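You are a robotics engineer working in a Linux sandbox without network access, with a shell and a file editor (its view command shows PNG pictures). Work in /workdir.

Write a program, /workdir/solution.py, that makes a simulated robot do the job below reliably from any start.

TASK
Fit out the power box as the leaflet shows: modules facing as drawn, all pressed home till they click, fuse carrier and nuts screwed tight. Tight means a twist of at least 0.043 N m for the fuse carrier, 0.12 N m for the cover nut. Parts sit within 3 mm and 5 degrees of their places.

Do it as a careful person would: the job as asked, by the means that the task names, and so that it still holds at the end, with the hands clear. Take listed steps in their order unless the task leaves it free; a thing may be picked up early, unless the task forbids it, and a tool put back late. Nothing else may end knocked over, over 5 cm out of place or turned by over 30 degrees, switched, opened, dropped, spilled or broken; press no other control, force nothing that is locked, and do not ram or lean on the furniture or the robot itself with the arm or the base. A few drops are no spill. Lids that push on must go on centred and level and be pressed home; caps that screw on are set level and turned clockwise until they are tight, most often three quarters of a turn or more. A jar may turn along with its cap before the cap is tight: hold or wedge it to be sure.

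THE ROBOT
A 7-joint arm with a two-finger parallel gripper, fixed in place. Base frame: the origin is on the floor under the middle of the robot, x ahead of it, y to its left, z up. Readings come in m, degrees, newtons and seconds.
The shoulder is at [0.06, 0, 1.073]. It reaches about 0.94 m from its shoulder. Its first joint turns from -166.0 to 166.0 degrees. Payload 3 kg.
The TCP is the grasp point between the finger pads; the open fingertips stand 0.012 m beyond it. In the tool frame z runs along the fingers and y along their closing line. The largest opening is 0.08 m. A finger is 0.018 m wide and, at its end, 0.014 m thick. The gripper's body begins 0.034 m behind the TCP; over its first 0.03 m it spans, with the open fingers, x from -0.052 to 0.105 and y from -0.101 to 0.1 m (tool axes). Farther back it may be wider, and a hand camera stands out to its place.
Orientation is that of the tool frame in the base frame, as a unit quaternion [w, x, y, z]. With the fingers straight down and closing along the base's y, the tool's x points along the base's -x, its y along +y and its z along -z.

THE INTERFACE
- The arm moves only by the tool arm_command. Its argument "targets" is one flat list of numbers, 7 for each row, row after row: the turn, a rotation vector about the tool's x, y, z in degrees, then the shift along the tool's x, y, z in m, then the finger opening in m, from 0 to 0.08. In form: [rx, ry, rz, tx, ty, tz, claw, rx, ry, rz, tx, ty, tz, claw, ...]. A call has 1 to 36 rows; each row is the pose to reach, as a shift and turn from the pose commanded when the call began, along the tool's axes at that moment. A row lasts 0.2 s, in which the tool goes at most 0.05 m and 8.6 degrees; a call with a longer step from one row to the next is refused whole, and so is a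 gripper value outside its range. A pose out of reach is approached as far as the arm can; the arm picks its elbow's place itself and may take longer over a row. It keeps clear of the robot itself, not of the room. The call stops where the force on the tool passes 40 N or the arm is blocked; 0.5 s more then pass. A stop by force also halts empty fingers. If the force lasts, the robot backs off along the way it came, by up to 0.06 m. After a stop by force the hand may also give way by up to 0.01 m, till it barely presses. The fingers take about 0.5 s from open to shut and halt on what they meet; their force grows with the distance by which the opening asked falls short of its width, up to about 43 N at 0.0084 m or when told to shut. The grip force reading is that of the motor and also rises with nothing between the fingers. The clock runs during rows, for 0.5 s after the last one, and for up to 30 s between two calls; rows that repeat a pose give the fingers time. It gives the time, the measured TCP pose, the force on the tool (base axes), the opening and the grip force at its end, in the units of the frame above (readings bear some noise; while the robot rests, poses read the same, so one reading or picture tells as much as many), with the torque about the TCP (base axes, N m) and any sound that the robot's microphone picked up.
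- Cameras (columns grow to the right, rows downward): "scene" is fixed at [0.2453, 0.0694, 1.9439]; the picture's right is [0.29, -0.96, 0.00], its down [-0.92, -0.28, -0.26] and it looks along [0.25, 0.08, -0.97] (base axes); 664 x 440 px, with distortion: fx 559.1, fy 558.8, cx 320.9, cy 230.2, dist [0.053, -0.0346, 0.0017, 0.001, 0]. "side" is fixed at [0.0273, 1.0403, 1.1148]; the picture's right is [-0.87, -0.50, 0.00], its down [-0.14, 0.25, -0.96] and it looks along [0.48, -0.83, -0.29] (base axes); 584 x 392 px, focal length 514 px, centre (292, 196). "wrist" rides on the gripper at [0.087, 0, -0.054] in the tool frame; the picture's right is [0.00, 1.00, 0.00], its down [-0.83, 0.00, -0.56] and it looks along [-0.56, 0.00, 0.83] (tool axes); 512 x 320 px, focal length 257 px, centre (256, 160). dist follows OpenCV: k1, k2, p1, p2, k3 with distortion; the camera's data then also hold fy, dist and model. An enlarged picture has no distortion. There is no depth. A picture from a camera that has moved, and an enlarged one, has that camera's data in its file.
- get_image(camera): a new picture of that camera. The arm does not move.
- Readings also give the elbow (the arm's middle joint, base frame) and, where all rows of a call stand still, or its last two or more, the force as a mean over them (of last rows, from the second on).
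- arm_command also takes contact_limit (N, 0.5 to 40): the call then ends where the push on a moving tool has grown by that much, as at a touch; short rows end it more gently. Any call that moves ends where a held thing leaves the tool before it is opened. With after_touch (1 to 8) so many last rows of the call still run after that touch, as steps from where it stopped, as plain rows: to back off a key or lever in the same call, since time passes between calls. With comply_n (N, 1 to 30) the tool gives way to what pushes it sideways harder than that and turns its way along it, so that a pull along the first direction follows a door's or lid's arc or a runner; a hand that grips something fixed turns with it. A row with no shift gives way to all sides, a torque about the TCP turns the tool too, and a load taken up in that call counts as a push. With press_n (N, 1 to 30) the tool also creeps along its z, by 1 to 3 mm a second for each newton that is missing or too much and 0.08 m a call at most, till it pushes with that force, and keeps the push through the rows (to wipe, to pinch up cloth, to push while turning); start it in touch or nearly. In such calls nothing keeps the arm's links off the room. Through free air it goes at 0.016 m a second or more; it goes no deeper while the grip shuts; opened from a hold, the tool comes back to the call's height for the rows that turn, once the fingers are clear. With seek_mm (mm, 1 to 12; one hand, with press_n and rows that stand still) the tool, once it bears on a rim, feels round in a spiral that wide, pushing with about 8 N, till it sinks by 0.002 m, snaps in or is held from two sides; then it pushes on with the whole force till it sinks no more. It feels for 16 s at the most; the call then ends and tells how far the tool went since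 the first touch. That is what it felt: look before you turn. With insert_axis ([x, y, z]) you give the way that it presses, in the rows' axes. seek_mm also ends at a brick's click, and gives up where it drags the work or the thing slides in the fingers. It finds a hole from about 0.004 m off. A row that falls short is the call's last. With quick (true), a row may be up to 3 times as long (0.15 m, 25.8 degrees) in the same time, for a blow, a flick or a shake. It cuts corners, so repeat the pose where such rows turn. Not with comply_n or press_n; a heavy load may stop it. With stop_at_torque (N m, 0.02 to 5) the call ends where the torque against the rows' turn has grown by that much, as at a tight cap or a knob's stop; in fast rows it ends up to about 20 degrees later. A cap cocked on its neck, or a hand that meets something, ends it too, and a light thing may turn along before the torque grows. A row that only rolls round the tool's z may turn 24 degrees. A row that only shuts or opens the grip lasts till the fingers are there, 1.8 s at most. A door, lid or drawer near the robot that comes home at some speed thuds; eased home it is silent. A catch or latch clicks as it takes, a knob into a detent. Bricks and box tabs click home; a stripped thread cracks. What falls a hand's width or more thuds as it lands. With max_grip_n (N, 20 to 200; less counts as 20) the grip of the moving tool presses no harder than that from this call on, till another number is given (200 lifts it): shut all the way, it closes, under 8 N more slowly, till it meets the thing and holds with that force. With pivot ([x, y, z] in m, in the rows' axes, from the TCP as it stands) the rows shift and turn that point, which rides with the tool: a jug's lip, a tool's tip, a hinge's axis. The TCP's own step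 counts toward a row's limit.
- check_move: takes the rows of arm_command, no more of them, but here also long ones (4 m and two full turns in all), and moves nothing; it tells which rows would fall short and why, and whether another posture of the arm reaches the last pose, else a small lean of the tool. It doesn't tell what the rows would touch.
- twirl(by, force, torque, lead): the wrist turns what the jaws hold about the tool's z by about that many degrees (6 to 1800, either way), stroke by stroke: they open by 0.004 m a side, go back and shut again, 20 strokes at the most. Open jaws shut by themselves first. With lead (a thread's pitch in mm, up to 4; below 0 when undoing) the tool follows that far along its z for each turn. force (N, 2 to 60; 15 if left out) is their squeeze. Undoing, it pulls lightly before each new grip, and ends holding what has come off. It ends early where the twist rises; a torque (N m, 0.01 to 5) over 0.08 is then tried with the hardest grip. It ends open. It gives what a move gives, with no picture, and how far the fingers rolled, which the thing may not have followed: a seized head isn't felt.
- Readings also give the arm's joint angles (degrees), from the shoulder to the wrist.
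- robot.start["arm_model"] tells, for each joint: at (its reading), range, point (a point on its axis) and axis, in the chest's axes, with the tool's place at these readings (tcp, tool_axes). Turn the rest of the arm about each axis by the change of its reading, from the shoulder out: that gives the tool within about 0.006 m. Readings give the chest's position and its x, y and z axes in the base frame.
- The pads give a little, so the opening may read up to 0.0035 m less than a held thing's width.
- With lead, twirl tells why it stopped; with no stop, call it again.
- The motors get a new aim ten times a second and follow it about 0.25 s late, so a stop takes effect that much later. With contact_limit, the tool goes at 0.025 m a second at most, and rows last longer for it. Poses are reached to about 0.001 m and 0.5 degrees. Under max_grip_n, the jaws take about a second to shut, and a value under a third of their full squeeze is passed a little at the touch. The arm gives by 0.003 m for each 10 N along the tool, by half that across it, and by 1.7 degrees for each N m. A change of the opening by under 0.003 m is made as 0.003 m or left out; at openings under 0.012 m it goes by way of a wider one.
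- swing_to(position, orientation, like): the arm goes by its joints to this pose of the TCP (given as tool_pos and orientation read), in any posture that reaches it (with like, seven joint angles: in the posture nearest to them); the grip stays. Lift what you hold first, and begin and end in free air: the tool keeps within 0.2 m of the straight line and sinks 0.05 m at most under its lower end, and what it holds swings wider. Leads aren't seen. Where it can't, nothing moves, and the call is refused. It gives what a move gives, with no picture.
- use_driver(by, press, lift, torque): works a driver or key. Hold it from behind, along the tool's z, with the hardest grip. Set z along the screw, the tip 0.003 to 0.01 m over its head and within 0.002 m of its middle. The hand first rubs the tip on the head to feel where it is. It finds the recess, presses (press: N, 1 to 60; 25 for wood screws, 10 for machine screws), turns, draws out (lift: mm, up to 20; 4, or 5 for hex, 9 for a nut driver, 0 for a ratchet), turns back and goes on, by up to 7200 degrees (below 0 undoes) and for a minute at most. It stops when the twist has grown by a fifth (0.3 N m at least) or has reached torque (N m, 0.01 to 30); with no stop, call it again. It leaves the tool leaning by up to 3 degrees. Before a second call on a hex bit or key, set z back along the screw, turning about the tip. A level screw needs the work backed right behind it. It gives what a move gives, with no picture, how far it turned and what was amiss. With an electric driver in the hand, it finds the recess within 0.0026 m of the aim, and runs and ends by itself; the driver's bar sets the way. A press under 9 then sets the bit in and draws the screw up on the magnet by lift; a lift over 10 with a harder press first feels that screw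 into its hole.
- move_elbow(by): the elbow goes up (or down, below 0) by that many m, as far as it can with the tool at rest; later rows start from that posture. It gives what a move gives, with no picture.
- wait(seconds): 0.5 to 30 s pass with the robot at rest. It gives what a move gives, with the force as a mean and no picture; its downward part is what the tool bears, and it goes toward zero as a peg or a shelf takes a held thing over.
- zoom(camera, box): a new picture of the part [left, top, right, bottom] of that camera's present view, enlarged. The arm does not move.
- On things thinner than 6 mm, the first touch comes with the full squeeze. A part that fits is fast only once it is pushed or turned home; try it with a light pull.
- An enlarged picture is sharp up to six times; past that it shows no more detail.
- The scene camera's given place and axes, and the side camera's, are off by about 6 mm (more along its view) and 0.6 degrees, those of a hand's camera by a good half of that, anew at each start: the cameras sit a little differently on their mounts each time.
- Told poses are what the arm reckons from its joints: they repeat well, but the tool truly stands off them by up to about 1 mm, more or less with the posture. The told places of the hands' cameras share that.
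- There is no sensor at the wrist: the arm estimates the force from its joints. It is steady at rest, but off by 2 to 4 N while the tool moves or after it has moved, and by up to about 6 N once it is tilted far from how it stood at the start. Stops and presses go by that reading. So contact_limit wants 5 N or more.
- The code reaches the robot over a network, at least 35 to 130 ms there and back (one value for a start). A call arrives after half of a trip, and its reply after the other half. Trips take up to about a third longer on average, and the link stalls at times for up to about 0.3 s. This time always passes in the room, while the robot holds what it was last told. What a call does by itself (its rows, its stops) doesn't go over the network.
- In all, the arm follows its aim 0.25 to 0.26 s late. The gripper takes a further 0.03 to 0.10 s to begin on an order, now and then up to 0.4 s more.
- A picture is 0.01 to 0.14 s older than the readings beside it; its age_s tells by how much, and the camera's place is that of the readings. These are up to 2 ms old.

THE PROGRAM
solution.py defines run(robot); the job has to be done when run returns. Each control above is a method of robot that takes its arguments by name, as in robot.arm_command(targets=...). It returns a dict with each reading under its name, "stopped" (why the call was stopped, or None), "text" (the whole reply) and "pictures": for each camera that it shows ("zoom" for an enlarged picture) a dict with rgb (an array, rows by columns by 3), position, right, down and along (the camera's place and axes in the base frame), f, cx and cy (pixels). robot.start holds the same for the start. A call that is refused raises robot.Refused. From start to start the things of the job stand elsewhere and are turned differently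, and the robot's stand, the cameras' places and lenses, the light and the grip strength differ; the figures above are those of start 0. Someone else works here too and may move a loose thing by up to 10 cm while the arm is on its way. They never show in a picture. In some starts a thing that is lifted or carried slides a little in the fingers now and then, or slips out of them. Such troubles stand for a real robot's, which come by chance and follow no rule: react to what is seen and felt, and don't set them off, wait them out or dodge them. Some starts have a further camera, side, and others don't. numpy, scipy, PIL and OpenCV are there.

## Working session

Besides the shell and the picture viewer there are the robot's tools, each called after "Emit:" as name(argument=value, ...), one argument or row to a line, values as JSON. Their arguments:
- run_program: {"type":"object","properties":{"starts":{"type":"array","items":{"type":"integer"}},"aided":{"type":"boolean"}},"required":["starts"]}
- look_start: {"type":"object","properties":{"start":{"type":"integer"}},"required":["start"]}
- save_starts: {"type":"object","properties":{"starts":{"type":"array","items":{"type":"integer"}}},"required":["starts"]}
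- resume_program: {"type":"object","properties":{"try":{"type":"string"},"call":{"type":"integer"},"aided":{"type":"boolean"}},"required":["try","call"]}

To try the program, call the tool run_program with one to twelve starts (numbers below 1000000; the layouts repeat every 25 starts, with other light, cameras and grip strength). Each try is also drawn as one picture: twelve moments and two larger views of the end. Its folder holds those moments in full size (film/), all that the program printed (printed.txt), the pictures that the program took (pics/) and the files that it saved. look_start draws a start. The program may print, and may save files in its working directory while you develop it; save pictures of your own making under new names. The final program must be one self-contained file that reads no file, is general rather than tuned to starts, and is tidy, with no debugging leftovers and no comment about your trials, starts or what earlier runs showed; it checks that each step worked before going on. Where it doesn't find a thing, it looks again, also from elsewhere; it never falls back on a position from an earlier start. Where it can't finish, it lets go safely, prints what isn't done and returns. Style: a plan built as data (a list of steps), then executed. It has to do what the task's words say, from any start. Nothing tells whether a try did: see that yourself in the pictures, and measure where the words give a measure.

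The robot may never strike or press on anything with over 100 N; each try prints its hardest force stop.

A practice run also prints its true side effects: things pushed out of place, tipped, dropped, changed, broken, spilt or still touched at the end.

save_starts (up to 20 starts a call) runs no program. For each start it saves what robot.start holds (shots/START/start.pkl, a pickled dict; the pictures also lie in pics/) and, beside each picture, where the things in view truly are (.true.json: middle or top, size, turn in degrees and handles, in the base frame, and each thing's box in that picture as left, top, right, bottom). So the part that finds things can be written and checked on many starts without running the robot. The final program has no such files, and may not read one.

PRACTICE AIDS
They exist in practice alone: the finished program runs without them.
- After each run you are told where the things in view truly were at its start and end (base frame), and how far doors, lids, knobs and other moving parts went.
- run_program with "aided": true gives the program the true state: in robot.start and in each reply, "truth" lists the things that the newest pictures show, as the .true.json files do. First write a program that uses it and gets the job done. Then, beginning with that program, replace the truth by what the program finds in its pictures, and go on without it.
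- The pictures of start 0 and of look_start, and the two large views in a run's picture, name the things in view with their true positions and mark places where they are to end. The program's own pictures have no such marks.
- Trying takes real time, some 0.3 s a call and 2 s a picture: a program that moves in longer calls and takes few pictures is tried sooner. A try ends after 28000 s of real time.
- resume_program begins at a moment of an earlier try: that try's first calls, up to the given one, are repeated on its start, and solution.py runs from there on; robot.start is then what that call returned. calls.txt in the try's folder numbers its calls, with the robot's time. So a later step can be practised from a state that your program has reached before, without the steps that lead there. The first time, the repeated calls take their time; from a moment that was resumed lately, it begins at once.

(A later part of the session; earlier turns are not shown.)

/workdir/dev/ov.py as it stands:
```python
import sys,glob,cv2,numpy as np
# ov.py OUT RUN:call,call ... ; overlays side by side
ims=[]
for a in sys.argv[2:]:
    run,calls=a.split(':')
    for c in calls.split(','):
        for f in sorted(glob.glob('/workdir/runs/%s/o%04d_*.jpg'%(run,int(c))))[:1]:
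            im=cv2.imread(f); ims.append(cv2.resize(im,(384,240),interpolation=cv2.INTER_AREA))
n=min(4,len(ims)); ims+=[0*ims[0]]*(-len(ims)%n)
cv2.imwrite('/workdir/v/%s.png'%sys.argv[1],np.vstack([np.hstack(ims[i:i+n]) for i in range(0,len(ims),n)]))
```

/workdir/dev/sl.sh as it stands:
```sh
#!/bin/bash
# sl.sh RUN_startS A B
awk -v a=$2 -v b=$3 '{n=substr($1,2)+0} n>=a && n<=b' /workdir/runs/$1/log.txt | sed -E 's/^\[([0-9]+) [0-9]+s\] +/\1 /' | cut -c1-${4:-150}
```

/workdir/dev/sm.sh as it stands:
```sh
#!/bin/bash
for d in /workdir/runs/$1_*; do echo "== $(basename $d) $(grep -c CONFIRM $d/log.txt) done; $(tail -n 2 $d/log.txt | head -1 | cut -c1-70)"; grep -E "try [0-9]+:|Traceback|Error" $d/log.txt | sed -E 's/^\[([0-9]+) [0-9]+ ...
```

Emit:
run_program(
  starts=[65,66,67,68,69,70,71,72,73,74,75,79],
)

```text
start 65: the program ran to its end; ended at 1638 s after 756 calls; force stops 0; side effects: none; picture: runs/034_start65/film.png
truly, at the start (base frame, m): cover plate middle [0.569, -0.186, 0.753], turned -86.0 degrees; socket module middle [0.759, 0.349, 0.756], turned 27.0 degrees; switch module middle [0.491, 0.478, 0.75], turned 28.0 degrees; socket module middle [0.648, 0.623, 0.756], turned -54.0 degrees; switch module middle [0.344, 0.466, 0.75], turned -89.0 degrees; dimmer module middle [0.662, 0.398, 0.76], turned 15.0 degrees; fuse module middle [0.464, 0.349, 0.751], turned -101.0 degrees; blank module middle [0.611, 0.523, 0.75], turned -172.0 degrees; main switch module middle [0.471, 0.284, 0.75], turned -36.0 degrees; lamp module middle [0.544, 0.411, 0.751], turned -86.0 degrees; charger module middle [0.354, 0.353, 0.75], turned -29.0 degrees; charger module middle [0.65, 0.282, 0.75], turned 22.0 degrees; data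 module middle [0.419, 0.533, 0.75], turned 68.0 degrees; data module middle [0.378, 0.2, 0.75], turned -87.0 degrees; dimmer knob middle [0.339, -0.091, 0.776], turned 178.0 degrees; lamp lens middle [0.337, -0.136, 0.774], turned 178.0 degrees
truly, at the end (base frame, m): cover plate middle [0.543, 0.1, 0.798], turned -90.0 degrees; socket module middle [0.582, 0.169, 0.781], turned -90.0 degrees; switch module middle [0.583, 0.066, 0.783], turned -90.0 degrees; socket module middle [0.582, 0.1, 0.781], turned -90.0 degrees; switch module middle [0.583, 0.134, 0.783], turned -90.0 degrees; dimmer module middle [0.582, 0.031, 0.786], turned -90.0 degrees; fuse module middle [0.504, 0.18, 0.781], turned -90.0 degrees; blank module middle [0.505, 0.157, 0.781], turned 90.0 degrees; main switch module middle [0.505, 0.134, 0.783], turned -90.0 degrees; lamp module middle [0.505, 0.111, 0.784], turned 90.0 degrees; charger module middle [0.505, 0.088, 0.781], turned -90.0 degrees; charger module middle [0.505, 0.065, 0.781], turned 90.0 degrees; data module middle [0.505, 0.019, 0.781], turned -90.0 degrees; data module middle [0.505, 0.042, 0.781], turned -90.0 degrees; dimmer knob middle [0.582, 0.031, 0.805], turned -157.0 degrees; lamp lens middle [0.504, 0.111, 0.804], turned -95.0 degrees

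start 66: the program ran to its end; ended at 1844 s after 892 calls; force stops 0; side effects: none; picture: runs/034_start66/film.png
truly, at the start (base frame, m): cover plate middle [0.59, -0.289, 0.753], turned 74.0 degrees; socket module middle [0.69, 0.468, 0.756], turned -172.0 degrees; switch module middle [0.464, 0.048, 0.75], turned 179.0 degrees; socket module middle [0.557, 0.458, 0.756], turned 105.0 degrees; switch module middle [0.483, 0.441, 0.75], turned 128.0 degrees; dimmer module middle [0.534, 0.292, 0.76], turned 73.0 degrees; fuse module middle [0.546, 0.635, 0.751], turned 62.0 degrees; blank module middle [0.455, 0.298, 0.75], turned 31.0 degrees; main switch module middle [0.383, 0.274, 0.75], turned 8.0 degrees; lamp module middle [0.612, 0.258, 0.751], turned 54.0 degrees; charger module middle [0.859, 0.383, 0.75], turned 163.0 degrees; charger module middle [0.389, 0.407, 0.75], turned 116.0 degrees; data module middle [0.439, 0.522, 0.75], turned 47.0 degrees; data module middle [0.663, 0.357, 0.75], turned 55.0 degrees; dimmer knob middle [0.4, -0.141, 0.776], turned -170.0 degrees; lamp lens middle [0.408, -0.185, 0.774], turned -170.0 degrees
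truly, at the end (base frame, m): cover plate middle [0.594, 0.101, 0.798], turned 90.0 degrees; socket module middle [0.632, 0.1, 0.781], turned -90.0 degrees; switch module middle [0.633, 0.135, 0.783], turned -90.0 degrees; socket module middle [0.632, 0.169, 0.781], turned -90.0 degrees; switch module middle [0.633, 0.065, 0.783], turned -90.0 degrees; dimmer module middle [0.632, 0.031, 0.786], turned -90.0 degrees; fuse module middle [0.554, 0.181, 0.781], turned 90.0 degrees; blank module middle [0.554, 0.157, 0.781], turned 90.0 degrees; main switch module middle [0.555, 0.135, 0.783], turned -90.0 degrees; lamp module middle [0.555, 0.112, 0.784], turned -90.0 degrees; charger module middle [0.555, 0.066, 0.781], turned 90.0 degrees; charger module middle [0.555, 0.088, 0.781], turned -90.0 degrees; data module middle [0.555, 0.043, 0.781], turned -90.0 degrees; data module middle [0.555, 0.02, 0.781], turned -90.0 degrees; dimmer knob middle [0.632, 0.031, 0.805], turned 159.0 degrees; lamp lens middle [0.555, 0.112, 0.804], turned 160.0 degrees

start 67: the program ran to its end; ended at 1745 s after 811 calls; force stops 0; side effects: none; picture: runs/034_start67/film.png
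truly, at the start (base frame, m): cover plate middle [0.796, 0.079, 0.753], turned 137.0 degrees; socket module middle [0.364, 0.455, 0.756], turned 75.0 degrees; switch module middle [0.384, 0.57, 0.75], turned -145.0 degrees; socket module middle [0.247, 0.679, 0.756], turned 82.0 degrees; switch module middle [0.211, 0.462, 0.75], turned -86.0 degrees; dimmer module middle [0.15, 0.529, 0.76], turned 14.0 degrees; fuse module middle [0.288, 0.505, 0.751], turned 135.0 degrees; blank module middle [0.255, 0.404, 0.75], turned 170.0 degrees; main switch module middle [0.256, 0.806, 0.75], turned -130.0 degrees; lamp module middle [0.366, 0.803, 0.751], turned 119.0 degrees; charger module middle [0.371, 0.684, 0.75], turned 64.0 degrees; charger module middle [0.319, 0.356, 0.75], turned -23.0 degrees; data module middle [0.489, 0.587, 0.75], turned 135.0 degrees; data module middle [0.397, 0.29, 0.75], turned -142.0 degrees; dimmer knob middle [0.549, 0.132, 0.776], turned -146.0 degrees; lamp lens middle [0.574, 0.095, 0.774], turned -146.0 degrees
truly, at the end (base frame, m): cover plate middle [0.525, 0.384, 0.798], turned 135.0 degrees; socket module middle [0.504, 0.46, 0.781], turned -45.0 degrees; switch module middle [0.578, 0.388, 0.783], turned -45.0 degrees; socket module middle [0.553, 0.412, 0.781], turned -45.0 degrees; switch module middle [0.529, 0.436, 0.783], turned -45.0 degrees; dimmer module middle [0.602, 0.363, 0.786], turned -45.0 degrees; fuse module middle [0.441, 0.413, 0.781], turned -45.0 degrees; blank module middle [0.458, 0.397, 0.781], turned 135.0 degrees; main switch module middle [0.474, 0.381, 0.783], turned -45.0 degrees; lamp module middle [0.49, 0.365, 0.784], turned -45.0 degrees; charger module middle [0.523, 0.332, 0.781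], turned 135.0 degrees; charger module middle [0.506, 0.349, 0.781], turned -45.0 degrees; data module middle [0.555, 0.3, 0.781], turned -45.0 degrees; data module middle [0.539, 0.316, 0.781], turned -45.0 degrees; dimmer knob middle [0.602, 0.363, 0.805], turned -147.0 degrees; lamp lens middle [0.49, 0.365, 0.804], turned -11.0 degrees

start 68: the program ran to its end; ended at 3157 s after 1875 calls; force stops 0; side effects: none; picture: runs/034_start68/film.png
truly, at the start (base frame, m): cover plate middle [0.735, 0.249, 0.753], turned -131.0 degrees; socket module middle [0.387, 0.68, 0.756], turned 111.0 degrees; switch module middle [0.116, 0.533, 0.75], turned 135.0 degrees; socket module middle [0.431, 0.259, 0.756], turned -34.0 degrees; switch module middle [0.343, 0.391, 0.75], turned 23.0 degrees; dimmer module middle [0.197, 0.546, 0.76], turned 155.0 degrees; fuse module middle [0.409, 0.491, 0.752], turned 110.0 degrees; blank module middle [0.149, 0.688, 0.75], turned 105.0 degrees; main switch module middle [0.229, 0.71, 0.75], turned -114.0 degrees; lamp module middle [0.185, 0.794, 0.751], turned 94.0 degrees; charger module middle [0.091, 0.614, 0.75], turned -101.0 degrees; charger module middle [0.515, 0.582, 0.75], turned -17.0 degrees; data module middle [0.348, 0.607, 0.75], turned 85.0 degrees; data module middle [0.316, 0.783, 0.75], turned -87.0 degrees; dimmer knob middle [0.502, 0.153, 0.776], turned -124.0 degrees; lamp lens middle [0.539, 0.127, 0.774], turned -124.0 degrees
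truly, at the end (base frame, m): cover plate middle [0.735, 0.249, 0.753], turned -131.0 degrees; socket module middle [0.553, 0.412, 0.781], turned -45.0 degrees; switch module middle [0.578, 0.388, 0.783], turned -45.0 degrees; socket module middle [0.504, 0.46, 0.781], turned -45.0 degrees; switch module middle [0.529, 0.436, 0.783], turned -45.0 degrees; dimmer module middle [0.602, 0.363, 0.786], turned -45.0 degrees; fuse module middle [0.44, 0.414, 0.786], turned 135.0 degrees; blank module middle [0.458, 0.396, 0.787], turned -45.0 degrees; main switch module middle [0.474, 0.38, 0.784], turned -45.0 degrees; lamp module middle [0.49, 0.365, 0.784], turned 135.0 degrees; charger module middle [0.506, 0.349, 0.781], turned -45.0 degrees; charger module middle [0.523, 0.332, 0.781], turned -45.0 degrees; data module middle [0.539, 0.316, 0.781], turned -45.0 degrees; data module middle [0.555, 0.3, 0.781], turned -45.0 degrees; dimmer knob middle [0.502, 0.153, 0.776], turned -124.0 degrees; lamp lens middle [0.539, 0.127, 0.774], turned -124.0 degrees

start 69: the program ran to its end; ended at 1744 s after 784 calls; force stops 0; side effects: none; picture: runs/034_start69/film.png
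truly, at the start (base frame, m): cover plate middle [0.62, -0.306, 0.753], turned 179.0 degrees; socket module middle [0.597, 0.46, 0.756], turned 101.0 degrees; switch module middle [0.486, 0.375, 0.75], turned 83.0 degrees; socket module middle [0.354, 0.322, 0.756], turned -48.0 degrees; switch module middle [0.534, 0.16, 0.75], turned 33.0 degrees; dimmer module middle [0.458, 0.216, 0.76], turned -66.0 degrees; fuse module middle [0.689, 0.346, 0.751], turned 9.0 degrees; blank module middle [0.373, -0.092, 0.75], turned -80.0 degrees; main switch module middle [0.414, 0.48, 0.75], turned -177.0 degrees; lamp module middle [0.348, 0.112, 0.751], turned 22.0 degrees; charger module middle [0.345, 0.468, 0.75], turned -136.0 degrees; charger module middle [0.342, -0.029, 0.75], turned -118.0 degrees; data module middle [0.587, 0.258, 0.75], turned -37.0 degrees; data module middle [0.605, 0.108, 0.75], turned -173.0 degrees; dimmer knob middle [0.367, -0.169, 0.776], turned 174.0 degrees; lamp lens middle [0.362, -0.213, 0.774], turned 174.0 degrees
truly, at the end (base frame, m): cover plate middle [0.493, 0.0, 0.798], turned -90.0 degrees; socket module middle [0.532, 0.0, 0.781], turned -90.0 degrees; switch module middle [0.533, -0.035, 0.783], turned -90.0 degrees; socket module middle [0.532, 0.069, 0.781], turned -90.0 degrees; switch module middle [0.533, 0.034, 0.783], turned -90.0 degrees; dimmer module middle [0.532, -0.069, 0.786], turned -90.0 degrees; fuse module middle [0.454, 0.08, 0.781], turned 90.0 degrees; blank module middle [0.455, 0.057, 0.781], turned 90.0 degrees; main switch module middle [0.455, 0.034, 0.783], turned -90.0 degrees; lamp module middle [0.455, 0.012, 0.784], turned 90.0 degrees; charger module middle [0.455, -0.035, 0.781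], turned -90.0 degrees; charger module middle [0.455, -0.012, 0.781], turned 90.0 degrees; data module middle [0.455, -0.081, 0.781], turned -90.0 degrees; data module middle [0.455, -0.058, 0.781], turned -90.0 degrees; dimmer knob middle [0.532, -0.069, 0.805], turned -111.0 degrees; lamp lens middle [0.455, 0.012, 0.804], turned -23.0 degrees

start 70: the program ran to its end; ended at 1713 s after 831 calls; force stops 0; side effects: none; picture: runs/034_start70/film.png
truly, at the start (base frame, m): cover plate middle [0.737, 0.253, 0.753], turned -76.0 degrees; socket module middle [0.375, 0.601, 0.756], turned -108.0 degrees; switch module middle [0.253, 0.834, 0.75], turned 134.0 degrees; socket module middle [0.109, 0.76, 0.756], turned 131.0 degrees; switch module middle [0.18, 0.631, 0.75], turned 0.0 degrees; dimmer module middle [-0.021, 0.771, 0.76], turned -150.0 degrees; fuse module middle [-0.065, 0.707, 0.751], turned 143.0 degrees; blank module middle [0.033, 0.44, 0.75], turned 136.0 degrees; main switch module middle [0.227, 0.304, 0.75], turned -112.0 degrees; lamp module middle [0.249, 0.586, 0.751], turned -20.0 degrees; charger module middle [0.136, 0.567, 0.75], turned -30.0 degrees; charger module middle [0.219, 0.717, 0.75], turned 50.0 degrees; data module middle [0.173, 0.493, 0.75], turned -61.0 degrees; data module middle [0.024, 0.588, 0.75], turned -2.0 degrees; dimmer knob middle [0.4, 0.166, 0.776], turned -135.0 degrees; lamp lens middle [0.432, 0.134, 0.774], turned -135.0 degrees
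truly, at the end (base frame, m): cover plate middle [0.349, 0.42, 0.798], turned -45.0 degrees; socket module middle [0.327, 0.496, 0.781], turned -45.0 degrees; switch module middle [0.401, 0.423, 0.783], turned -45.0 degrees; socket module middle [0.376, 0.447, 0.781], turned -45.0 degrees; switch module middle [0.352, 0.472, 0.783], turned -45.0 degrees; dimmer module middle [0.425, 0.398, 0.786], turned -45.0 degrees; fuse module middle [0.264, 0.449, 0.781], turned 135.0 degrees; blank module middle [0.281, 0.433, 0.781], turned 135.0 degrees; main switch module middle [0.297, 0.417, 0.783], turned -45.0 degrees; lamp module middle [0.313, 0.4, 0.784], turned 135.0 degrees; charger module middle [0.329, 0.384, 0.781], turned -45.0 degrees; charger module middle [0.346, 0.368, 0.781], turned 135.0 degrees; data module middle [0.362, 0.352, 0.781], turned -45.0 degrees; data module middle [0.378, 0.335, 0.781], turned -45.0 degrees; dimmer knob middle [0.425, 0.398, 0.805], turned -78.0 degrees; lamp lens middle [0.313, 0.4, 0.804], turned 0.0 degrees

start 71: the program ran to its end; ended at 1789 s after 875 calls; force stops 0; side effects: none; picture: runs/034_start71/film.png
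truly, at the start (base frame, m): cover plate middle [0.761, 0.272, 0.753], turned 17.0 degrees; socket module middle [0.241, 0.699, 0.756], turned -55.0 degrees; switch module middle [0.239, 0.816, 0.75], turned -177.0 degrees; socket module middle [0.108, 0.83, 0.756], turned -105.0 degrees; switch module middle [0.323, 0.245, 0.75], turned -159.0 degrees; dimmer module middle [0.062, 0.648, 0.76], turned 46.0 degrees; fuse module middle [0.142, 0.561, 0.751], turned 154.0 degrees; blank module middle [0.041, 0.744, 0.75], turned 31.0 degrees; main switch module middle [0.338, 0.774, 0.75], turned 102.0 degrees; lamp module middle [0.154, 0.436, 0.751], turned 100.0 degrees; charger module middle [0.02, 0.583, 0.75], turned 49.0 degrees; charger module middle [0.38, 0.635, 0.75], turned -133.0 degrees; data module middle [0.216, 0.354, 0.75], turned 150.0 degrees; data module middle [0.116, 0.689, 0.75], turned 73.0 degrees; dimmer knob middle [0.442, 0.214, 0.776], turned -140.0 degrees; lamp lens middle [0.47, 0.18, 0.774], turned -140.0 degrees
truly, at the end (base frame, m): cover plate middle [0.383, 0.455, 0.798], turned -45.0 degrees; socket module middle [0.363, 0.531, 0.781], turned -45.0 degrees; switch module middle [0.436, 0.458, 0.783], turned -45.0 degrees; socket module middle [0.412, 0.482, 0.781], turned -45.0 degrees; switch module middle [0.388, 0.507, 0.783], turned -45.0 degrees; dimmer module middle [0.46, 0.433, 0.786], turned -45.0 degrees; fuse module middle [0.299, 0.484, 0.781], turned 135.0 degrees; blank module middle [0.316, 0.468, 0.781], turned -45.0 degrees; main switch module middle [0.332, 0.452, 0.783], turned -45.0 degrees; lamp module middle [0.349, 0.436, 0.784], turned 135.0 degrees; charger module middle [0.365, 0.419, 0.781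], turned 135.0 degrees; charger module middle [0.381, 0.403, 0.781], turned -45.0 degrees; data module middle [0.397, 0.387, 0.781], turned -45.0 degrees; data module middle [0.414, 0.371, 0.781], turned -45.0 degrees; dimmer knob middle [0.46, 0.433, 0.805], turned -110.0 degrees; lamp lens middle [0.349, 0.436, 0.804], turned -6.0 degrees

start 72: the program ran to its end; ended at 1523 s after 720 calls; force stops 0; side effects: none; picture: runs/034_start72/film.png
truly, at the start (base frame, m): cover plate middle [0.09, -0.69, 0.753], turned 64.0 degrees; socket module middle [0.599, -0.085, 0.756], turned -60.0 degrees; switch module middle [0.659, -0.023, 0.75], turned -173.0 degrees; socket module middle [0.471, -0.259, 0.756], turned -175.0 degrees; switch module middle [0.389, -0.073, 0.75], turned 4.0 degrees; dimmer module middle [0.668, -0.213, 0.76], turned -91.0 degrees; fuse module middle [0.368, -0.196, 0.751], turned -52.0 degrees; blank module middle [0.157, -0.291, 0.75], turned -179.0 degrees; main switch module middle [0.614, 0.025, 0.75], turned -63.0 degrees; lamp module middle [0.2, -0.178, 0.751], turned -151.0 degrees; charger module middle [0.511, -0.011, 0.75], turned -27.0 degrees; charger module middle [0.445, 0.03, 0.75], turned 74.0 degrees; data module middle [0.546, -0.204, 0.75], turned 14.0 degrees; data module middle [0.526, -0.317, 0.75], turned 179.0 degrees; dimmer knob middle [0.017, -0.438, 0.776], turned 125.0 degrees; lamp lens middle [-0.02, -0.464, 0.774], turned 125.0 degrees
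truly, at the end (base frame, m): cover plate middle [0.314, -0.384, 0.798], turned 45.0 degrees; socket module middle [0.341, -0.412, 0.781], turned -135.0 degrees; switch module middle [0.317, -0.436, 0.783], turned -135.0 degrees; socket module middle [0.39, -0.363, 0.781], turned -135.0 degrees; switch module middle [0.366, -0.388, 0.783], turned -135.0 degrees; dimmer module middle [0.292, -0.46, 0.786], turned -135.0 degrees; fuse module middle [0.343, -0.299, 0.781], turned 45.0 degrees; blank module middle [0.327, -0.316, 0.781], turned 44.0 degrees; main switch module middle [0.31, -0.332, 0.783], turned -136.0 degrees; lamp module middle [0.294, -0.349, 0.784], turned 45.0 degrees; charger module middle [0.262, -0.381, 0.781], turned 45.0 degrees; charger module middle [0.278, -0.365, 0.781], turned 45.0 degrees; data module middle [0.245, -0.397, 0.781], turned -135.0 degrees; data module middle [0.229, -0.414, 0.781], turned -135.0 degrees; dimmer knob middle [0.292, -0.46, 0.805], turned 124.0 degrees; lamp lens middle [0.294, -0.349, 0.804], turned -160.0 degrees

start 73: the program ran to its end; ended at 3783 s after 1848 calls; force stops 0; side effects: none; picture: runs/034_start73/film.png
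truly, at the start (base frame, m): cover plate middle [0.66, -0.173, 0.753], turned -83.0 degrees; socket module middle [0.482, 0.109, 0.756], turned 143.0 degrees; switch module middle [0.681, 0.356, 0.75], turned -53.0 degrees; socket module middle [0.605, 0.37, 0.756], turned 85.0 degrees; switch module middle [0.465, 0.21, 0.75], turned 141.0 degrees; dimmer module middle [0.76, 0.548, 0.76], turned -169.0 degrees; fuse module middle [0.537, 0.486, 0.751], turned 173.0 degrees; blank module middle [0.674, 0.446, 0.75], turned 20.0 degrees; main switch module middle [0.766, 0.373, 0.75], turned 124.0 degrees; lamp module middle [0.745, 0.181, 0.751], turned -176.0 degrees; charger module middle [0.673, 0.561, 0.75], turned 26.0 degrees; charger module middle [0.47, 0.31, 0.75], turned -120.0 degrees; data module middle [0.565, 0.605, 0.75], turned 109.0 degrees; data module middle [0.462, 0.395, 0.75], turned -154.0 degrees; dimmer knob middle [0.52, 0.019, 0.776], turned -179.0 degrees; lamp lens middle [0.52, -0.026, 0.774], turned -179.0 degrees
truly, at the end (base frame, m): cover plate middle [0.66, -0.173, 0.753], turned -83.0 degrees; socket module middle [0.682, 0.219, 0.781], turned -90.0 degrees; switch module middle [0.681, 0.356, 0.75], turned -53.0 degrees; socket module middle [0.621, 0.376, 0.756], turned -146.0 degrees; switch module middle [0.683, 0.184, 0.783], turned -90.0 degrees; dimmer module middle [0.76, 0.548, 0.76], turned -169.0 degrees; fuse module middle [0.537, 0.486, 0.751], turned 173.0 degrees; blank module middle [0.674, 0.446, 0.75], turned 20.0 degrees; main switch module middle [0.766, 0.373, 0.75], turned 124.0 degrees; lamp module middle [0.745, 0.181, 0.751], turned -176.0 degrees; charger module middle [0.673, 0.561, 0.75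], turned 26.0 degrees; charger module middle [0.47, 0.31, 0.75], turned -120.0 degrees; data module middle [0.565, 0.605, 0.75], turned 109.0 degrees; data module middle [0.462, 0.395, 0.75], turned -154.0 degrees; dimmer knob middle [0.52, 0.019, 0.776], turned -179.0 degrees; lamp lens middle [0.52, -0.026, 0.774], turned -179.0 degrees

start 74: the program ran to its end; ended at 1658 s after 748 calls; force stops 0; side effects: none; picture: runs/034_start74/film.png
truly, at the start (base frame, m): cover plate middle [0.623, -0.205, 0.753], turned -86.0 degrees; socket module middle [0.557, 0.355, 0.756], turned -171.0 degrees; switch module middle [0.562, 0.643, 0.75], turned 39.0 degrees; socket module middle [0.503, 0.469, 0.756], turned 135.0 degrees; switch module middle [0.462, 0.037, 0.75], turned 147.0 degrees; dimmer module middle [0.717, 0.572, 0.76], turned -48.0 degrees; fuse module middle [0.511, 0.284, 0.751], turned -91.0 degrees; blank module middle [0.801, 0.31, 0.75], turned -161.0 degrees; main switch module middle [0.776, 0.48, 0.75], turned -151.0 degrees; lamp module middle [0.699, 0.247, 0.751], turned -139.0 degrees; charger module middle [0.423, 0.372, 0.75], turned 125.0 degrees; charger module middle [0.625, 0.327, 0.75], turned 125.0 degrees; data module middle [0.412, 0.273, 0.75], turned 145.0 degrees; data module middle [0.658, 0.415, 0.75], turned -109.0 degrees; dimmer knob middle [0.393, -0.048, 0.776], turned -153.0 degrees; lamp lens middle [0.414, -0.088, 0.774], turned -153.0 degrees
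truly, at the end (base frame, m): cover plate middle [0.593, 0.1, 0.798], turned -90.0 degrees; socket module middle [0.632, 0.169, 0.781], turned -90.0 degrees; switch module middle [0.633, 0.066, 0.783], turned -90.0 degrees; socket module middle [0.632, 0.1, 0.781], turned -90.0 degrees; switch module middle [0.633, 0.135, 0.783], turned -90.0 degrees; dimmer module middle [0.632, 0.031, 0.786], turned -90.0 degrees; fuse module middle [0.554, 0.181, 0.781], turned 90.0 degrees; blank module middle [0.555, 0.157, 0.781], turned 90.0 degrees; main switch module middle [0.555, 0.135, 0.783], turned -90.0 degrees; lamp module middle [0.555, 0.111, 0.784], turned 90.0 degrees; charger module middle [0.555, 0.088, 0.781], turned 90.0 degrees; charger module middle [0.555, 0.065, 0.781], turned 90.0 degrees; data module middle [0.555, 0.043, 0.781], turned -90.0 degrees; data module middle [0.555, 0.019, 0.781], turned -90.0 degrees; dimmer knob middle [0.632, 0.031, 0.805], turned -149.0 degrees; lamp lens middle [0.554, 0.111, 0.804], turned -147.0 degrees

start 75: the program ran to its end; ended at 1486 s after 714 calls; force stops 0; side effects: none; picture: runs/034_start75/film.png
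truly, at the start (base frame, m): cover plate middle [0.726, -0.257, 0.753], turned -70.0 degrees; socket module middle [0.352, 0.405, 0.756], turned 13.0 degrees; switch module middle [0.624, 0.351, 0.75], turned 65.0 degrees; socket module middle [0.396, 0.306, 0.756], turned 17.0 degrees; switch module middle [0.664, 0.512, 0.75], turned 39.0 degrees; dimmer module middle [0.498, 0.424, 0.76], turned -27.0 degrees; fuse module middle [0.631, 0.26, 0.751], turned 90.0 degrees; blank module middle [0.401, 0.034, 0.75], turned -12.0 degrees; main switch module middle [0.333, 0.564, 0.75], turned 72.0 degrees; lamp module middle [0.411, 0.612, 0.751], turned 23.0 degrees; charger module middle [0.609, 0.433, 0.75], turned -114.0 degrees; charger module middle [0.814, 0.406, 0.75], turned 42.0 degrees; data module middle [0.426, 0.528, 0.75], turned -60.0 degrees; data module middle [0.349, 0.494, 0.75], turned -104.0 degrees; dimmer knob middle [0.441, -0.129, 0.776], turned 157.0 degrees; lamp lens middle [0.423, -0.171, 0.774], turned 157.0 degrees
truly, at the end (base frame, m): cover plate middle [0.543, 0.1, 0.798], turned -90.0 degrees; socket module middle [0.582, 0.1, 0.781], turned -90.0 degrees; switch module middle [0.583, 0.134, 0.783], turned -90.0 degrees; socket module middle [0.582, 0.169, 0.781], turned -90.0 degrees; switch module middle [0.583, 0.065, 0.783], turned -90.0 degrees; dimmer module middle [0.582, 0.031, 0.786], turned -90.0 degrees; fuse module middle [0.504, 0.18, 0.781], turned -90.0 degrees; blank module middle [0.505, 0.157, 0.781], turned 90.0 degrees; main switch module middle [0.505, 0.134, 0.783], turned -90.0 degrees; lamp module middle [0.505, 0.111, 0.784], turned 90.0 degrees; charger module middle [0.505, 0.088, 0.781], turned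 90.0 degrees; charger module middle [0.505, 0.065, 0.781], turned 90.0 degrees; data module middle [0.505, 0.042, 0.781], turned -90.0 degrees; data module middle [0.505, 0.019, 0.781], turned -90.0 degrees; dimmer knob middle [0.582, 0.031, 0.805], turned 156.0 degrees; lamp lens middle [0.505, 0.111, 0.804], turned -128.0 degrees

start 79: the program ran to its end; ended at 1476 s after 678 calls; force stops 1, the hardest at 40 N; side effects: none; picture: runs/034_start79/film.png
truly, at the start (base frame, m): cover plate middle [0.57, 0.171, 0.753], turned 131.0 degrees; socket module middle [0.187, 0.783, 0.756], turned -34.0 degrees; switch module middle [-0.055, 0.618, 0.75], turned -7.0 degrees; socket module middle [0.281, 0.639, 0.756], turned -109.0 degrees; switch module middle [0.164, 0.699, 0.75], turned 101.0 degrees; dimmer module middle [0.076, 0.763, 0.76], turned 89.0 degrees; fuse module middle [0.201, 0.568, 0.751], turned -32.0 degrees; blank module middle [0.028, 0.56, 0.75], turned -14.0 degrees; main switch module middle [0.104, 0.582, 0.75], turned 163.0 degrees; lamp module middle [0.248, 0.278, 0.751], turned 53.0 degrees; charger module middle [0.187, 0.47, 0.75], turned 23.0 degrees; charger module middle [0.186, 0.357, 0.75], turned -116.0 degrees; data module middle [0.117, 0.424, 0.75], turned 49.0 degrees; data module middle [-0.022, 0.501, 0.75], turned 19.0 degrees; dimmer knob middle [0.358, 0.171, 0.776], turned -135.0 degrees; lamp lens middle [0.39, 0.139, 0.774], turned -135.0 degrees
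truly, at the end (base frame, m): cover plate middle [0.349, 0.42, 0.798], turned 135.0 degrees; socket module middle [0.376, 0.447, 0.781], turned -45.0 degrees; switch module middle [0.352, 0.472, 0.783], turned -45.0 degrees; socket module middle [0.327, 0.496, 0.781], turned -45.0 degrees; switch module middle [0.401, 0.423, 0.783], turned -45.0 degrees; dimmer module middle [0.425, 0.398, 0.786], turned -45.0 degrees; fuse module middle [0.264, 0.449, 0.781], turned 135.0 degrees; blank module middle [0.281, 0.433, 0.781], turned 135.0 degrees; main switch module middle [0.297, 0.417, 0.783], turned -45.0 degrees; lamp module middle [0.313, 0.4, 0.784], turned 135.0 degrees; charger module middle [0.346, 0.368, 0.781], turned 135.0 degrees; charger module middle [0.33, 0.384, 0.781], turned 135.0 degrees; data module middle [0.362, 0.352, 0.781], turned -45.0 degrees; data module middle [0.378, 0.335, 0.781], turned -45.0 degrees; dimmer knob middle [0.425, 0.398, 0.805], turned -111.0 degrees; lamp lens middle [0.313, 0.4, 0.804], turned -5.0 degrees
```

```bash
cd /workdir && dev/sm.sh 034 | cut -c1-700
```

```text
== 034_start65 19 done; [756 1638s] The power box is fitted out.

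== 034_start66 19 done; [892 1844s] The power box is fitted out.
80 switch, the held thing left the tool; the commanded pose is now the; 434 charger, the held thing left the tool; the commanded pose is now t (x1 more); 535 charger, the charger has left the hand; 580 charger, the held thing left the tool; the commanded pose is now t
== 034_start67 19 done; [811 1745s] The power box is fitted out.
162 switch, the held thing left the tool; the commanded pose is now th; 589 data, the held thing left the tool; the commanded pose is now the 
== 034_start68 13 done; [1875 3157s] Not done: carrier, lens, knob, cover, nut, nut
69 switch, the jaws missed the switch; 256 fuse, the held thing left the tool; the commanded pose is now the ; 359 blank, the held thing left the tool; the commanded pose is now the; 681 carrier, the carrier is no longer in its place; 806 carrier, the carrier is not to be found (x8 more)
== 034_start69 19 done; [781 1744s] The power box is fitted out.
523 data, the held thing left the tool; the commanded pose is now the 
== 034_start70 19 done; [831 1713s] The power box is fitted out.
45 socket, the held thing left the tool; the commanded pose is now the; 258 dimmer, the held thing left the tool; the commanded pose is now th; 527 charger, the held thing left the tool; the commanded pose is now t
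== 034_start71 19 done; [875 1789s] The power box is fitted out.
45 socket, the jaws missed the socket; 112 switch, the held thing left the tool; the commanded pose is now th; 410 main switch, the held thing left the tool; the commanded pose is n; 622 data, the held thing left the tool; the commanded pose is now the 
== 034_start72 21 done; [719 1523s] The power box is fitted out.
48 socket, the held thing left the tool; the commanded pose is now the; 309 main switch, the held thing left the tool; the commanded pose is n; 643 knob, the knob doesn't sit in its place
== 034_start73 2 done; [1848 3783s] Not done: socket, switch, dimmer, fuse, blank, main switc
120 socket, the held thing left the tool; the commanded pose is now th; 302 socket, the socket is not to be found (x8 more)
== 034_start74 19 done; [748 1658s] The power box is fitted out.

== 034_start75 19 done; [714 1486s] The power box is fitted out.
211 fuse, the held thing left the tool; the commanded pose is now the ; 472 data, the held thing left the tool; the commanded pose is now the 
== 034_start79 19 done; [678 1476s] The power box is fitted out.
```

```bash
cd /workdir && dev/sl.sh 034_start73 100 305 170 | grep -v "box seen" | awk '!/saw (cover|rack|nut|lens|knob|carrier|data|charger|lamp|main|blank|fuse|dimmer|switch)/' | head -70; echo; dev/sl.sh 034_start68 225 420 170 | awk '!/saw /' | grep -v "box seen" | head -120
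```

```text
102 in hand [-1.5, 0.1, 14.1, 180.0, 1.7, 179.5] moved [ 0.4 -0.1 -0.3] [0.  1.3 0.1] gain 106
105 touch short by 12.5 [ 1.6  0.2 -2. ]
106 press 15  [ 0.4 -0.2 -6.5] [-2.8 -1.3 13. ]
107 > arm_command  | snap
107 press 22  [ 0.3  0.  -4.8] [-6.9 -1.1 19.3]
110 ease [-6.9 -1.1 19.3] [ 0.1 -0.8  7.6] 0.0
113 CONFIRM switch 2075 (np.True_, np.True_) [0.1 0.7 0.2] [ 0.1 -0.1 -0.3]
113 STEP 2 socket real 429
115 saw socket 4998 [-219.4, -38.8, -25.0, 174.5, -0.1, 0.1] 
117 touch short by -0.5 [ 1.7 -1.1  0.4]
119 picked socket width 44.1 of 45.0 pitch -0 cost 1.3
120 SWING FAILED [ 73.3  44.6 -45.1 100.3  39.1  52.1 107. ] [ 43.4  30.4 -22.5 109.   19.5  49.1  15.5] the hand was stopped: the held thing left the tool; the commanded
120 SWING FAILED [ 73.3  44.6 -45.1 100.3  39.1  52.1 107. ] [ 13.6  16.3   0.  117.7  -0.1  46.1 -76. ] the hand was stopped: the held thing left the tool; the commanded
120 socket, try 1: the hand was stopped: the held thing left the tool; the commanded pose is now the measured one
120 WITHDRAW socket 0.0 [-114.4, -22.7, 74.3, -119.2, -4.2, 179.3]
149 saw socket 0 [79.2, -36.9, 44.7, -0.0, 80.9, -0.1] REJECTED
157 SURVEY () missing ['socket']
157 STEP 2 socket real 581
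195 saw socket 0 [92.3, -58.8, 2.0, -90.5, 0.2, -0.0] REJECTED
204 SURVEY () missing ['socket']
264 SURVEY () missing ['socket']
294 saw socket 0 [1.7, 32.2, -5.6, 178.7, 0.9, -175.9] REJECTED
294 saw socket 0 [1.6, 32.1, -5.4, -1.8, -0.9, 175.5] REJECTED
302 SURVEY () missing ['socket']
302 socket, try 2: the socket is not to be found
302 WITHDRAW None 0.0801 [285.2, -131.5, 215.9, -8.7, 5.1, -180.0]

226 in hand [-1.0, -0.3, 13.1, 179.9, 0.2, -179.8] moved [-0.3  0.  -0.2] [-0.   0.1  0. ] gain 142
228 touch short by 2.3 [ 1.4 -0.5  4.6]
229 press 15  [ 0.2  0.  -0.1] [-0.9 -1.8 13.9]
230 press 22  [ 0.1  0.  -0.2] [-4.9 -4.2 22.3]
231 > arm_command  | snap
231 press 30  [-0.6 -0.3 -0.8] [-8.7 -7.2 29.9]
234 ease [-8.7 -7.2 29.9] [-0.9 -2.2  9.6] 0.0
237 CONFIRM dimmer 4846 (np.True_, np.True_) [ 0.6  0.2 -0.6] [-0.3  0.1 -0.1]
237 STEP 5 fuse real 771
241 touch short by -0.8 [-1.6  0.3  1.7]
243 picked fuse width 44.2 of 45.0 pitch 45 cost 1.4
246 touch short by 7.6 [-1.4 -2.1  1.9]
246 ease [-1.4 -2.1  1.9] [-1.4 -2.1  1.9] 0.0
248 set down [-225.0, -150.0, -25.0, -99.7, -0.0, 0.0] pitch -36
253 touch short by -0.7 [-1.1 -2.8  1.4]
255 picked fuse width 44.2 of 45.0 pitch -0 cost 0.3
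256 > swing_to  | thud
256 SWING FAILED [  54.5   10.9   10.   140.6   -3.6   28.8 -148.7] [ 47.1  17.4   0.3 125.1  -0.1  37.3 -88. ] the hand was stopped: the held thing left the tool; the co
256 fuse, try 1: the hand was stopped: the held thing left the tool; the commanded pose is now the measured one
256 WITHDRAW fuse 0.0 [-154.0, -84.3, 89.6, 39.6, 0.2, 179.8]
279 SURVEY () missing []
279 STEP 5 fuse real 899
283 touch short by 0.1 [-0.1  1.7  0. ]
285 picked fuse width 44.2 of 45.0 pitch 45 cost 1.1
288 touch short by 4.8 [ 0.4 -0.3  2.5]
288 ease [ 0.4 -0.3  2.5] [ 0.4 -0.3  2.5] 0.0
290 set down [-228.7, -151.3, -31.6, -160.0, -77.0, -179.9] pitch -32
295 touch short by 0.4 [-0.8  1.4  1.6]
297 picked fuse width 45.0 of 45.2 pitch -0 cost 0.3
300 touch short by 5.3 [0.4 0.9 0.3]
300 ease [0.4 0.9 0.3] [0.4 0.9 0.3] 0.0
302 set down [-304.0, -149.9, -34.1, 178.4, 81.0, 0.1] pitch -8
307 touch short by 0.2 [ 1.7 -0.2  0.1]
309 picked fuse width 44.2 of 45.0 pitch -35 cost 2.6
313 touch short by 4.9 [0.4 1.1 0.9]
313 ease [0.4 1.1 0.9] [0.4 1.1 0.9] 0.0
315 set down [-250.0, -125.0, -25.0, -8.0, -0.0, -0.0] pitch 55
320 touch short by 0.3 [-1.7 -1.5  0.2]
322 picked fuse width 44.2 of 45.0 pitch -0 cost 0.2
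324 in hand [-0.9, -0.2, 14.5, -179.9, 0.3, -179.8] moved [-1.4  0.1  0.9] [-0.3  0.5  0.2] gain 84
326 in hand [-0.7, -0.4, 13.9, -179.8, 0.8, -179.8] moved [ 0.2  0.2 -0.6] [-0.   0.6  0. ] gain 62
329 in hand [-0.7, -0.4, 14.5, -179.9, 0.6, -179.8] moved [0.1 0.1 0.6] [ 0.  -0.2 -0. ] gain 53
331 touch short by 1.7 [ 1.2 -0.3  0.7]
332 press 15  [ 0.3  0.2 -0.3] [-1.7 -5.3 13.8]
333 press 22  [ 0.   0.  -0.1] [-2.5 -6.  22. ]
334 > arm_command  | snap
334 press 30  [-0.1 -0.5 -0.8] [-5.6 -8.8 27.5]
337 ease [-5.6 -8.8 27.5] [-0.4 -3.4  9.2] 0.0
340 CONFIRM fuse 571 (np.True_, np.True_) [0.1 0.7 0.1] [-0.1 -0.   0.1]
340 STEP 6 blank real 1069
344 touch short by -0.8 [0.8 0.6 1.2]
346 picked blank width 45.0 of 45.0 pitch -25 cost 1.0
350 touch short by 4.7 [-2.4  0.1  1.7]
350 ease [-2.4  0.1  1.7] [-2.4  0.1  1.7] 0.0
352 set down [-250.0, -125.0, -25.0, 21.9, -0.0, -0.0] pitch 56
357 touch short by 0.2 [-0.4  0.8  0.5]
359 blank, try 1: the hand was stopped: stopped in row 4: the held thing left the tool; the commanded pose is now the measured one
359 WITHDRAW blank 0.0 [-249.3, -124.9, 57.9, 21.8, -0.1, -179.9]
382 SURVEY () missing []
382 STEP 6 blank real 1180
386 touch short by 0.7 [ 1.8 -0.2  0.1]
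388 picked blank width 44.2 of 45.0 pitch -0 cost 0.4
391 in hand [0.5, 0.3, 14.5, 0.2, -0.3, -179.7] moved [-0.6  0.4  0.3] [ 0.1 -0.1 -0.1] gain 107
393 in hand [0.0, 0.7, 14.0, 0.1, 0.7, -179.8] moved [ 0.5  0.4 -0.5] [ 0.  1. -0.] gain 97
396 in hand [0.0, 0.4, 13.9, 0.1, 0.6, -179.7] moved [ 0.  -0.3 -0.1] [-0.  -0.1 -0.1] gain 93
398 touch short by 14.2 [1.4 1.8 0.6]
399 press 15  [-0.2  0.4 -6.9] [-3.7 -2.4 14.1]
400 press 22  [ 0.1  0.  -0.2] [-6.2 -5.2 23.2]
401 > arm_command  | snap
401 press 30  [ 0.2  0.1 -5. ] [-7.5 -7.6 30. ]
404 ease [-7.5 -7.6 30. ] [ 0.  -0.1  9.4] 0.0
407 CONFIRM blank 2318 (np.True_, np.True_) [0.2 0.9 0.1] [ 0.2 -0.1  0.3]
407 STEP 7 main switch real 1237
411 touch short by 0.0 [-1.5 -0.8  1.3]
413 picked main switch width 45.0 of 45.0 pitch -0 cost 0.5
416 touch short by 4.9 [-0.5 -0.2  1. ]
416 ease [-0.5 -0.2  1. ] [-0.5 -0.2  1. ] 0.0
418 set down [-248.6, -123.2, -34.1, -128.2, -81.0, 0.2] pitch 0
```

```bash
cd /workdir && dev/sl.sh 034_start68 640 730 190 | head -90; dev/sl.sh 034_start72 625 660 170
```

```text
641 touch short by -0.1 [ 0.   2.1 -0.1]
643 picked data width 44.2 of 45.0 pitch -0 cost 0.2
645 in hand [0.6, 0.4, 14.1, -0.1, 0.0, -179.7] moved [-0.8  0.4  0.6] [-0.2  0.1 -0.1] gain 119
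647 in hand [0.2, 0.5, 13.5, 0.0, 0.6, -179.5] moved [ 0.4  0.1 -0.7] [-0.2  0.6  0.1] gain 111
648 box seen [0.1, 0.0, 0.1, -0.2, 0.0, 0.1]
649 touch short by 7.3 [-0.7  0.5 -0.2]
650 press 15  [-0.2 -0.2 -1.3] [-5.3 -2.5 12.5]
651 > arm_command  | snap
651 press 22  [-0.1  0.1 -4.9] [-7.1 -2.8 17.8]
653 ease [-7.1 -2.8 17.8] [-3.8 -0.8  8.8] -0.1
656 box seen [0.1, 0.3, 0.1, 0.1, 0.0, -0.1]
656 CONFIRM data 6666 (np.True_, np.True_) [-0.2  0.4 -0.3] [0.  0.2 0.1]
656 STEP 13 carrier real 1818
658 saw carrier 932 [-6.1, -214.8, -36.9, -111.0, 90.0, 67.4] 
660 touch short by 0.2 [-0.4 -0.4  1. ]
662 picked carrier width 14.6 of 16.0 pitch 45 cost 1.2
666 in hand [-8.9, 0.1, 11.2, -179.9, 41.5, -179.8] moved [ 1.  -0.  -0.1] [-0.  -3.8  0. ] gain 28
668 in hand [-8.6, 0.2, 11.5, -180.0, 40.0, -179.8] moved [ 0.4 -0.1 -0. ] [ 0.  -1.5 -0. ] gain 23
669 box seen [-0.8, -0.2, 0.2, -0.2, -0.0, -0.1]
671 in hand [-8.6, 0.0, 11.4, -179.9, 39.6, -179.7] moved [ 0.   0.2 -0.1] [-0.  -0.4  0. ] gain 36
672 box seen [-0.7, 0.0, 0.2, -0.2, -0.1, -0.1]
673 touch short by 0.9 [3.8 0.6 2.9]
673 ease [3.8 0.6 2.9] [3.8 0.6 2.9] 0.0
674 > arm_command  | pop
680 touch short by 18.1 [-0.6  0.1 -0.7]
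681 carrier, try 1: the carrier is no longer in its place
681 WITHDRAW None 0.0 [-80.6, -38.7, 50.3, -135.1, 0.1, -180.0]
685 saw cover 30600 [243.5, 51.9, -45.0, 94.0, 0.0, -0.0] 
685 saw rack 37696 [234.9, -163.7, -17.0, -169.9, 0.0, 0.0] 
686 saw nut 1025 [323.7, -147.5, -17.0, 44.8, 0.0, -0.0] 
687 saw nut 1062 [279.4, -155.7, -17.0, 44.9, 0.0, 0.0] 
688 saw lens 751 [191.0, -172.4, -17.0, 44.8, 0.0, -0.0] 
689 saw knob 1064 [146.7, -180.5, -17.0, 44.7, -0.0, -0.0] 
692 saw lens -45 [129.5, -7.4, -38.2, -58.4, 90.0, -61.6] REJECTED
693 saw carrier 43 [125.7, 14.8, -37.0, -45.6, 90.0, -160.0] REJECTED
699 saw carrier 223 [-68.8, -57.7, -3.5, 44.9, 0.0, 180.0] REJECTED
703 saw carrier 0 [298.2, -65.2, -57.9, -52.7, 90.0, 41.8] REJECTED
707 SURVEY () missing ['carrier']
707 STEP 13 carrier real 1930
710 saw cover 30518 [243.4, 51.7, -45.0, 93.9, 0.0, -0.0] 
710 saw rack 37662 [235.0, -163.8, -17.0, -169.9, 0.0, 0.0] 
711 saw nut 1047 [324.0, -147.8, -17.0, 44.8, -0.0, -0.0] 
712 saw nut 1013 [279.5, -155.7, -17.0, 44.9, 0.0, 0.0] 
713 saw lens 746 [191.1, -172.6, -17.0, 44.7, 0.0, -0.0] 
714 saw knob 1122 [146.8, -180.6, -17.0, 44.8, -0.0, -0.0] 
717 saw lens -146 [137.1, 9.8, -38.2, -49.4, 90.0, 44.7] REJECTED
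718 saw knob 164 [131.3, 0.6, -33.3, 29.7, 90.0, 117.3] REJECTED
719 saw lens -432 [134.0, 50.5, -38.2, -49.1, 90.0, 135.7] REJECTED
720 saw knob -50 [204.0, 211.8, -33.3, -49.0, 90.0, -35.9] REJECTED
721 saw knob 77 [107.2, -68.5, -33.2, -146.8, 90.0, -143.1] REJECTED
724 saw lens 18 [-185.2, 324.8, -38.4, -111.3, 90.0, 67.7] REJECTED
725 saw lens 51 [-185.2, 298.9, -38.4, -50.1, 90.0, 144.1] REJECTED
726 saw lens 95 [-194.1, 375.9, -38.5, -50.6, 90.0, -45.4] REJECTED
730 saw carrier 215 [-69.1, -31.3, 22.0, 44.8, 0.0, -0.0] REJECTED
730 saw carrier 163 [-64.1, -18.8, 16.0, -139.0, 90.0, 41.0] REJECTED
625 in hand [-0.2, -0.5, 14.6, -135.2, -1.0, -179.7] moved [ 0.5  0.4 -0. ] [-0.1  0.1 -0. ] gain 40
626 box seen [-0.3, 0.2, -0.1, -0.1, 0.1, 0.1]
628 in hand [-0.1, -0.8, 14.6, -135.2, -1.0, -179.6] moved [-0.1  0.2 -0. ] [-0.  0. -0.] gain 41
629 box seen [-0.4, 0.1, -0.0, -0.1, 0.1, 0.1]
631 in hand [-0.4, -0.8, 14.6, -135.2, -1.2, -179.6] moved [-0.2 -0.2  0. ] [-0.  -0.2 -0. ] gain 46
632 box seen [-0.4, 0.2, -0.1, -0.1, 0.1, 0.1]
634 in hand [0.1, -0.6, 14.6, -135.2, -1.3, -179.6] moved [0.5 0.3 0. ] [-0.  -0.1 -0. ] gain 40
635 box seen [-0.4, 0.1, -0.1, -0.1, 0.1, 0.1]
636 touch short by 2.8 [-0.1 -1.1  1.9]
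637 press 15  [ 0.  -0.1 -0.3] [-1.6  4.7 13.1]
638 > arm_command  | snap
638 press 22  [ 0.   0.4 -1. ] [-2.4  7.7 18.9]
640 ease [-2.4  7.7 18.9] [-0.8  4.3  9.8] 0.1
643 box seen [-0.8, 0.4, -0.5, -0.0, 0.1, 0.0]
643 UNCONFIRMED knob 587 (np.True_, np.False_) [-0.6 -0.7  2.7] [ 0.   0.2 -0. ]
643 knob, try 1: the knob doesn't sit in its place
643 WITHDRAW None 0.0303 [69.5, 39.1, 113.3, -0.5, -0.9, -179.6]
645 box seen [-0.9, 0.2, -0.7, -0.1, 0.1, 0.0]
645 CONFIRM knob 584 (np.True_, np.True_) [-0.7 -0.5  2.5] [ 0.1  0.2 -0.1]
645 STEP 15 knob real 1838
646 box seen [-0.9, 0.2, -0.6, -0.1, 0.1, 0.0]
646 CONFIRM knob 581 (np.True_, np.True_) [-0.8 -0.6  2.6] [ 0.   0.3 -0.1]
646 STEP 16 cover real 1839
648 saw cover 21851 [373.7, 59.1, -45.3, -161.1, -0.0, -0.0] 
650 touch short by -0.8 [1.6 1.2 0.8]
652 picked cover width 11.8 of 12.0 pitch 0 cost 0.2
654 in hand [-14.8, -0.5, 24.4, -179.7, 0.1, 179.7] moved [-0.5  0.3 -0.2] [ 0.   0.1 -0.1] gain 408
656 in hand [-14.4, -0.5, 24.0, -179.8, 0.2, 179.6] moved [ 0.4  0.1 -0.3] [ 0.1  0.  -0. ] gain 434
657 box seen [-0.5, 0.0, -0.1, 0.0, 0.1, 0.0]
659 in hand [-14.6, -0.2, 24.6, -179.8, 0.2, 179.7] moved [-0.2 -0.3  0.6] [-0. -0. -0.] gain 431
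660 box seen [-0.5, 0.3, -0.1, 0.0, 0.1, 0.0]
```

```bash
cd /workdir && grep -n "pop\|thud\|crack" runs/034_start68/log.txt | cut -c1-200; ls runs/034_start68/o06[6-9]* ; python dev/ov.py a 034_start68:666,668,669,671,672,699; ls runs/034_start68/pics | sed -n '1,3p'; sed -n 660,684p runs/034_start68/calls.txt
```

```text
170:[256 440s]      > swing_to  | thud
447:[674 1138s]      > arm_command  | pop
runs/034_start68/o0666_hand.jpg
runs/034_start68/o0668_hand.jpg
runs/034_start68/o0669_box.jpg
runs/034_start68/o0671_hand.jpg
runs/034_start68/o0672_box.jpg
runs/034_start68/o0685_saw.jpg
runs/034_start68/o0686_saw.jpg
runs/034_start68/o0687_saw.jpg
runs/034_start68/o0688_saw.jpg
runs/034_start68/o0689_saw.jpg
runs/034_start68/o0692_saw.jpg
runs/034_start68/o0693_saw.jpg
runs/034_start68/o0699_saw.jpg
000_scene.json
000_scene.png
000_side.json
660 1118.3 s arm_command
661 1119.4 s arm_command
662 1121.0 s arm_command
663 1123.6 s swing_to
664 1126.1 s swing_to
665 1127.7 s swing_to
666 1127.8 s zoom
667 1131.4 s arm_command
668 1131.7 s zoom
669 1131.9 s get_image
670 1133.3 s arm_command
671 1133.4 s zoom
672 1133.7 s get_image
673 1136.9 s arm_command
674 1138.3 s arm_command
675 1140.0 s arm_command
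676 1142.0 s swing_to
677 1144.0 s swing_to
678 1145.2 s swing_to
679 1146.6 s arm_command
680 1148.4 s arm_command
681 1149.4 s arm_command
682 1151.2 s arm_command
683 1152.4 s arm_command
684 1155.5 s swing_to
```

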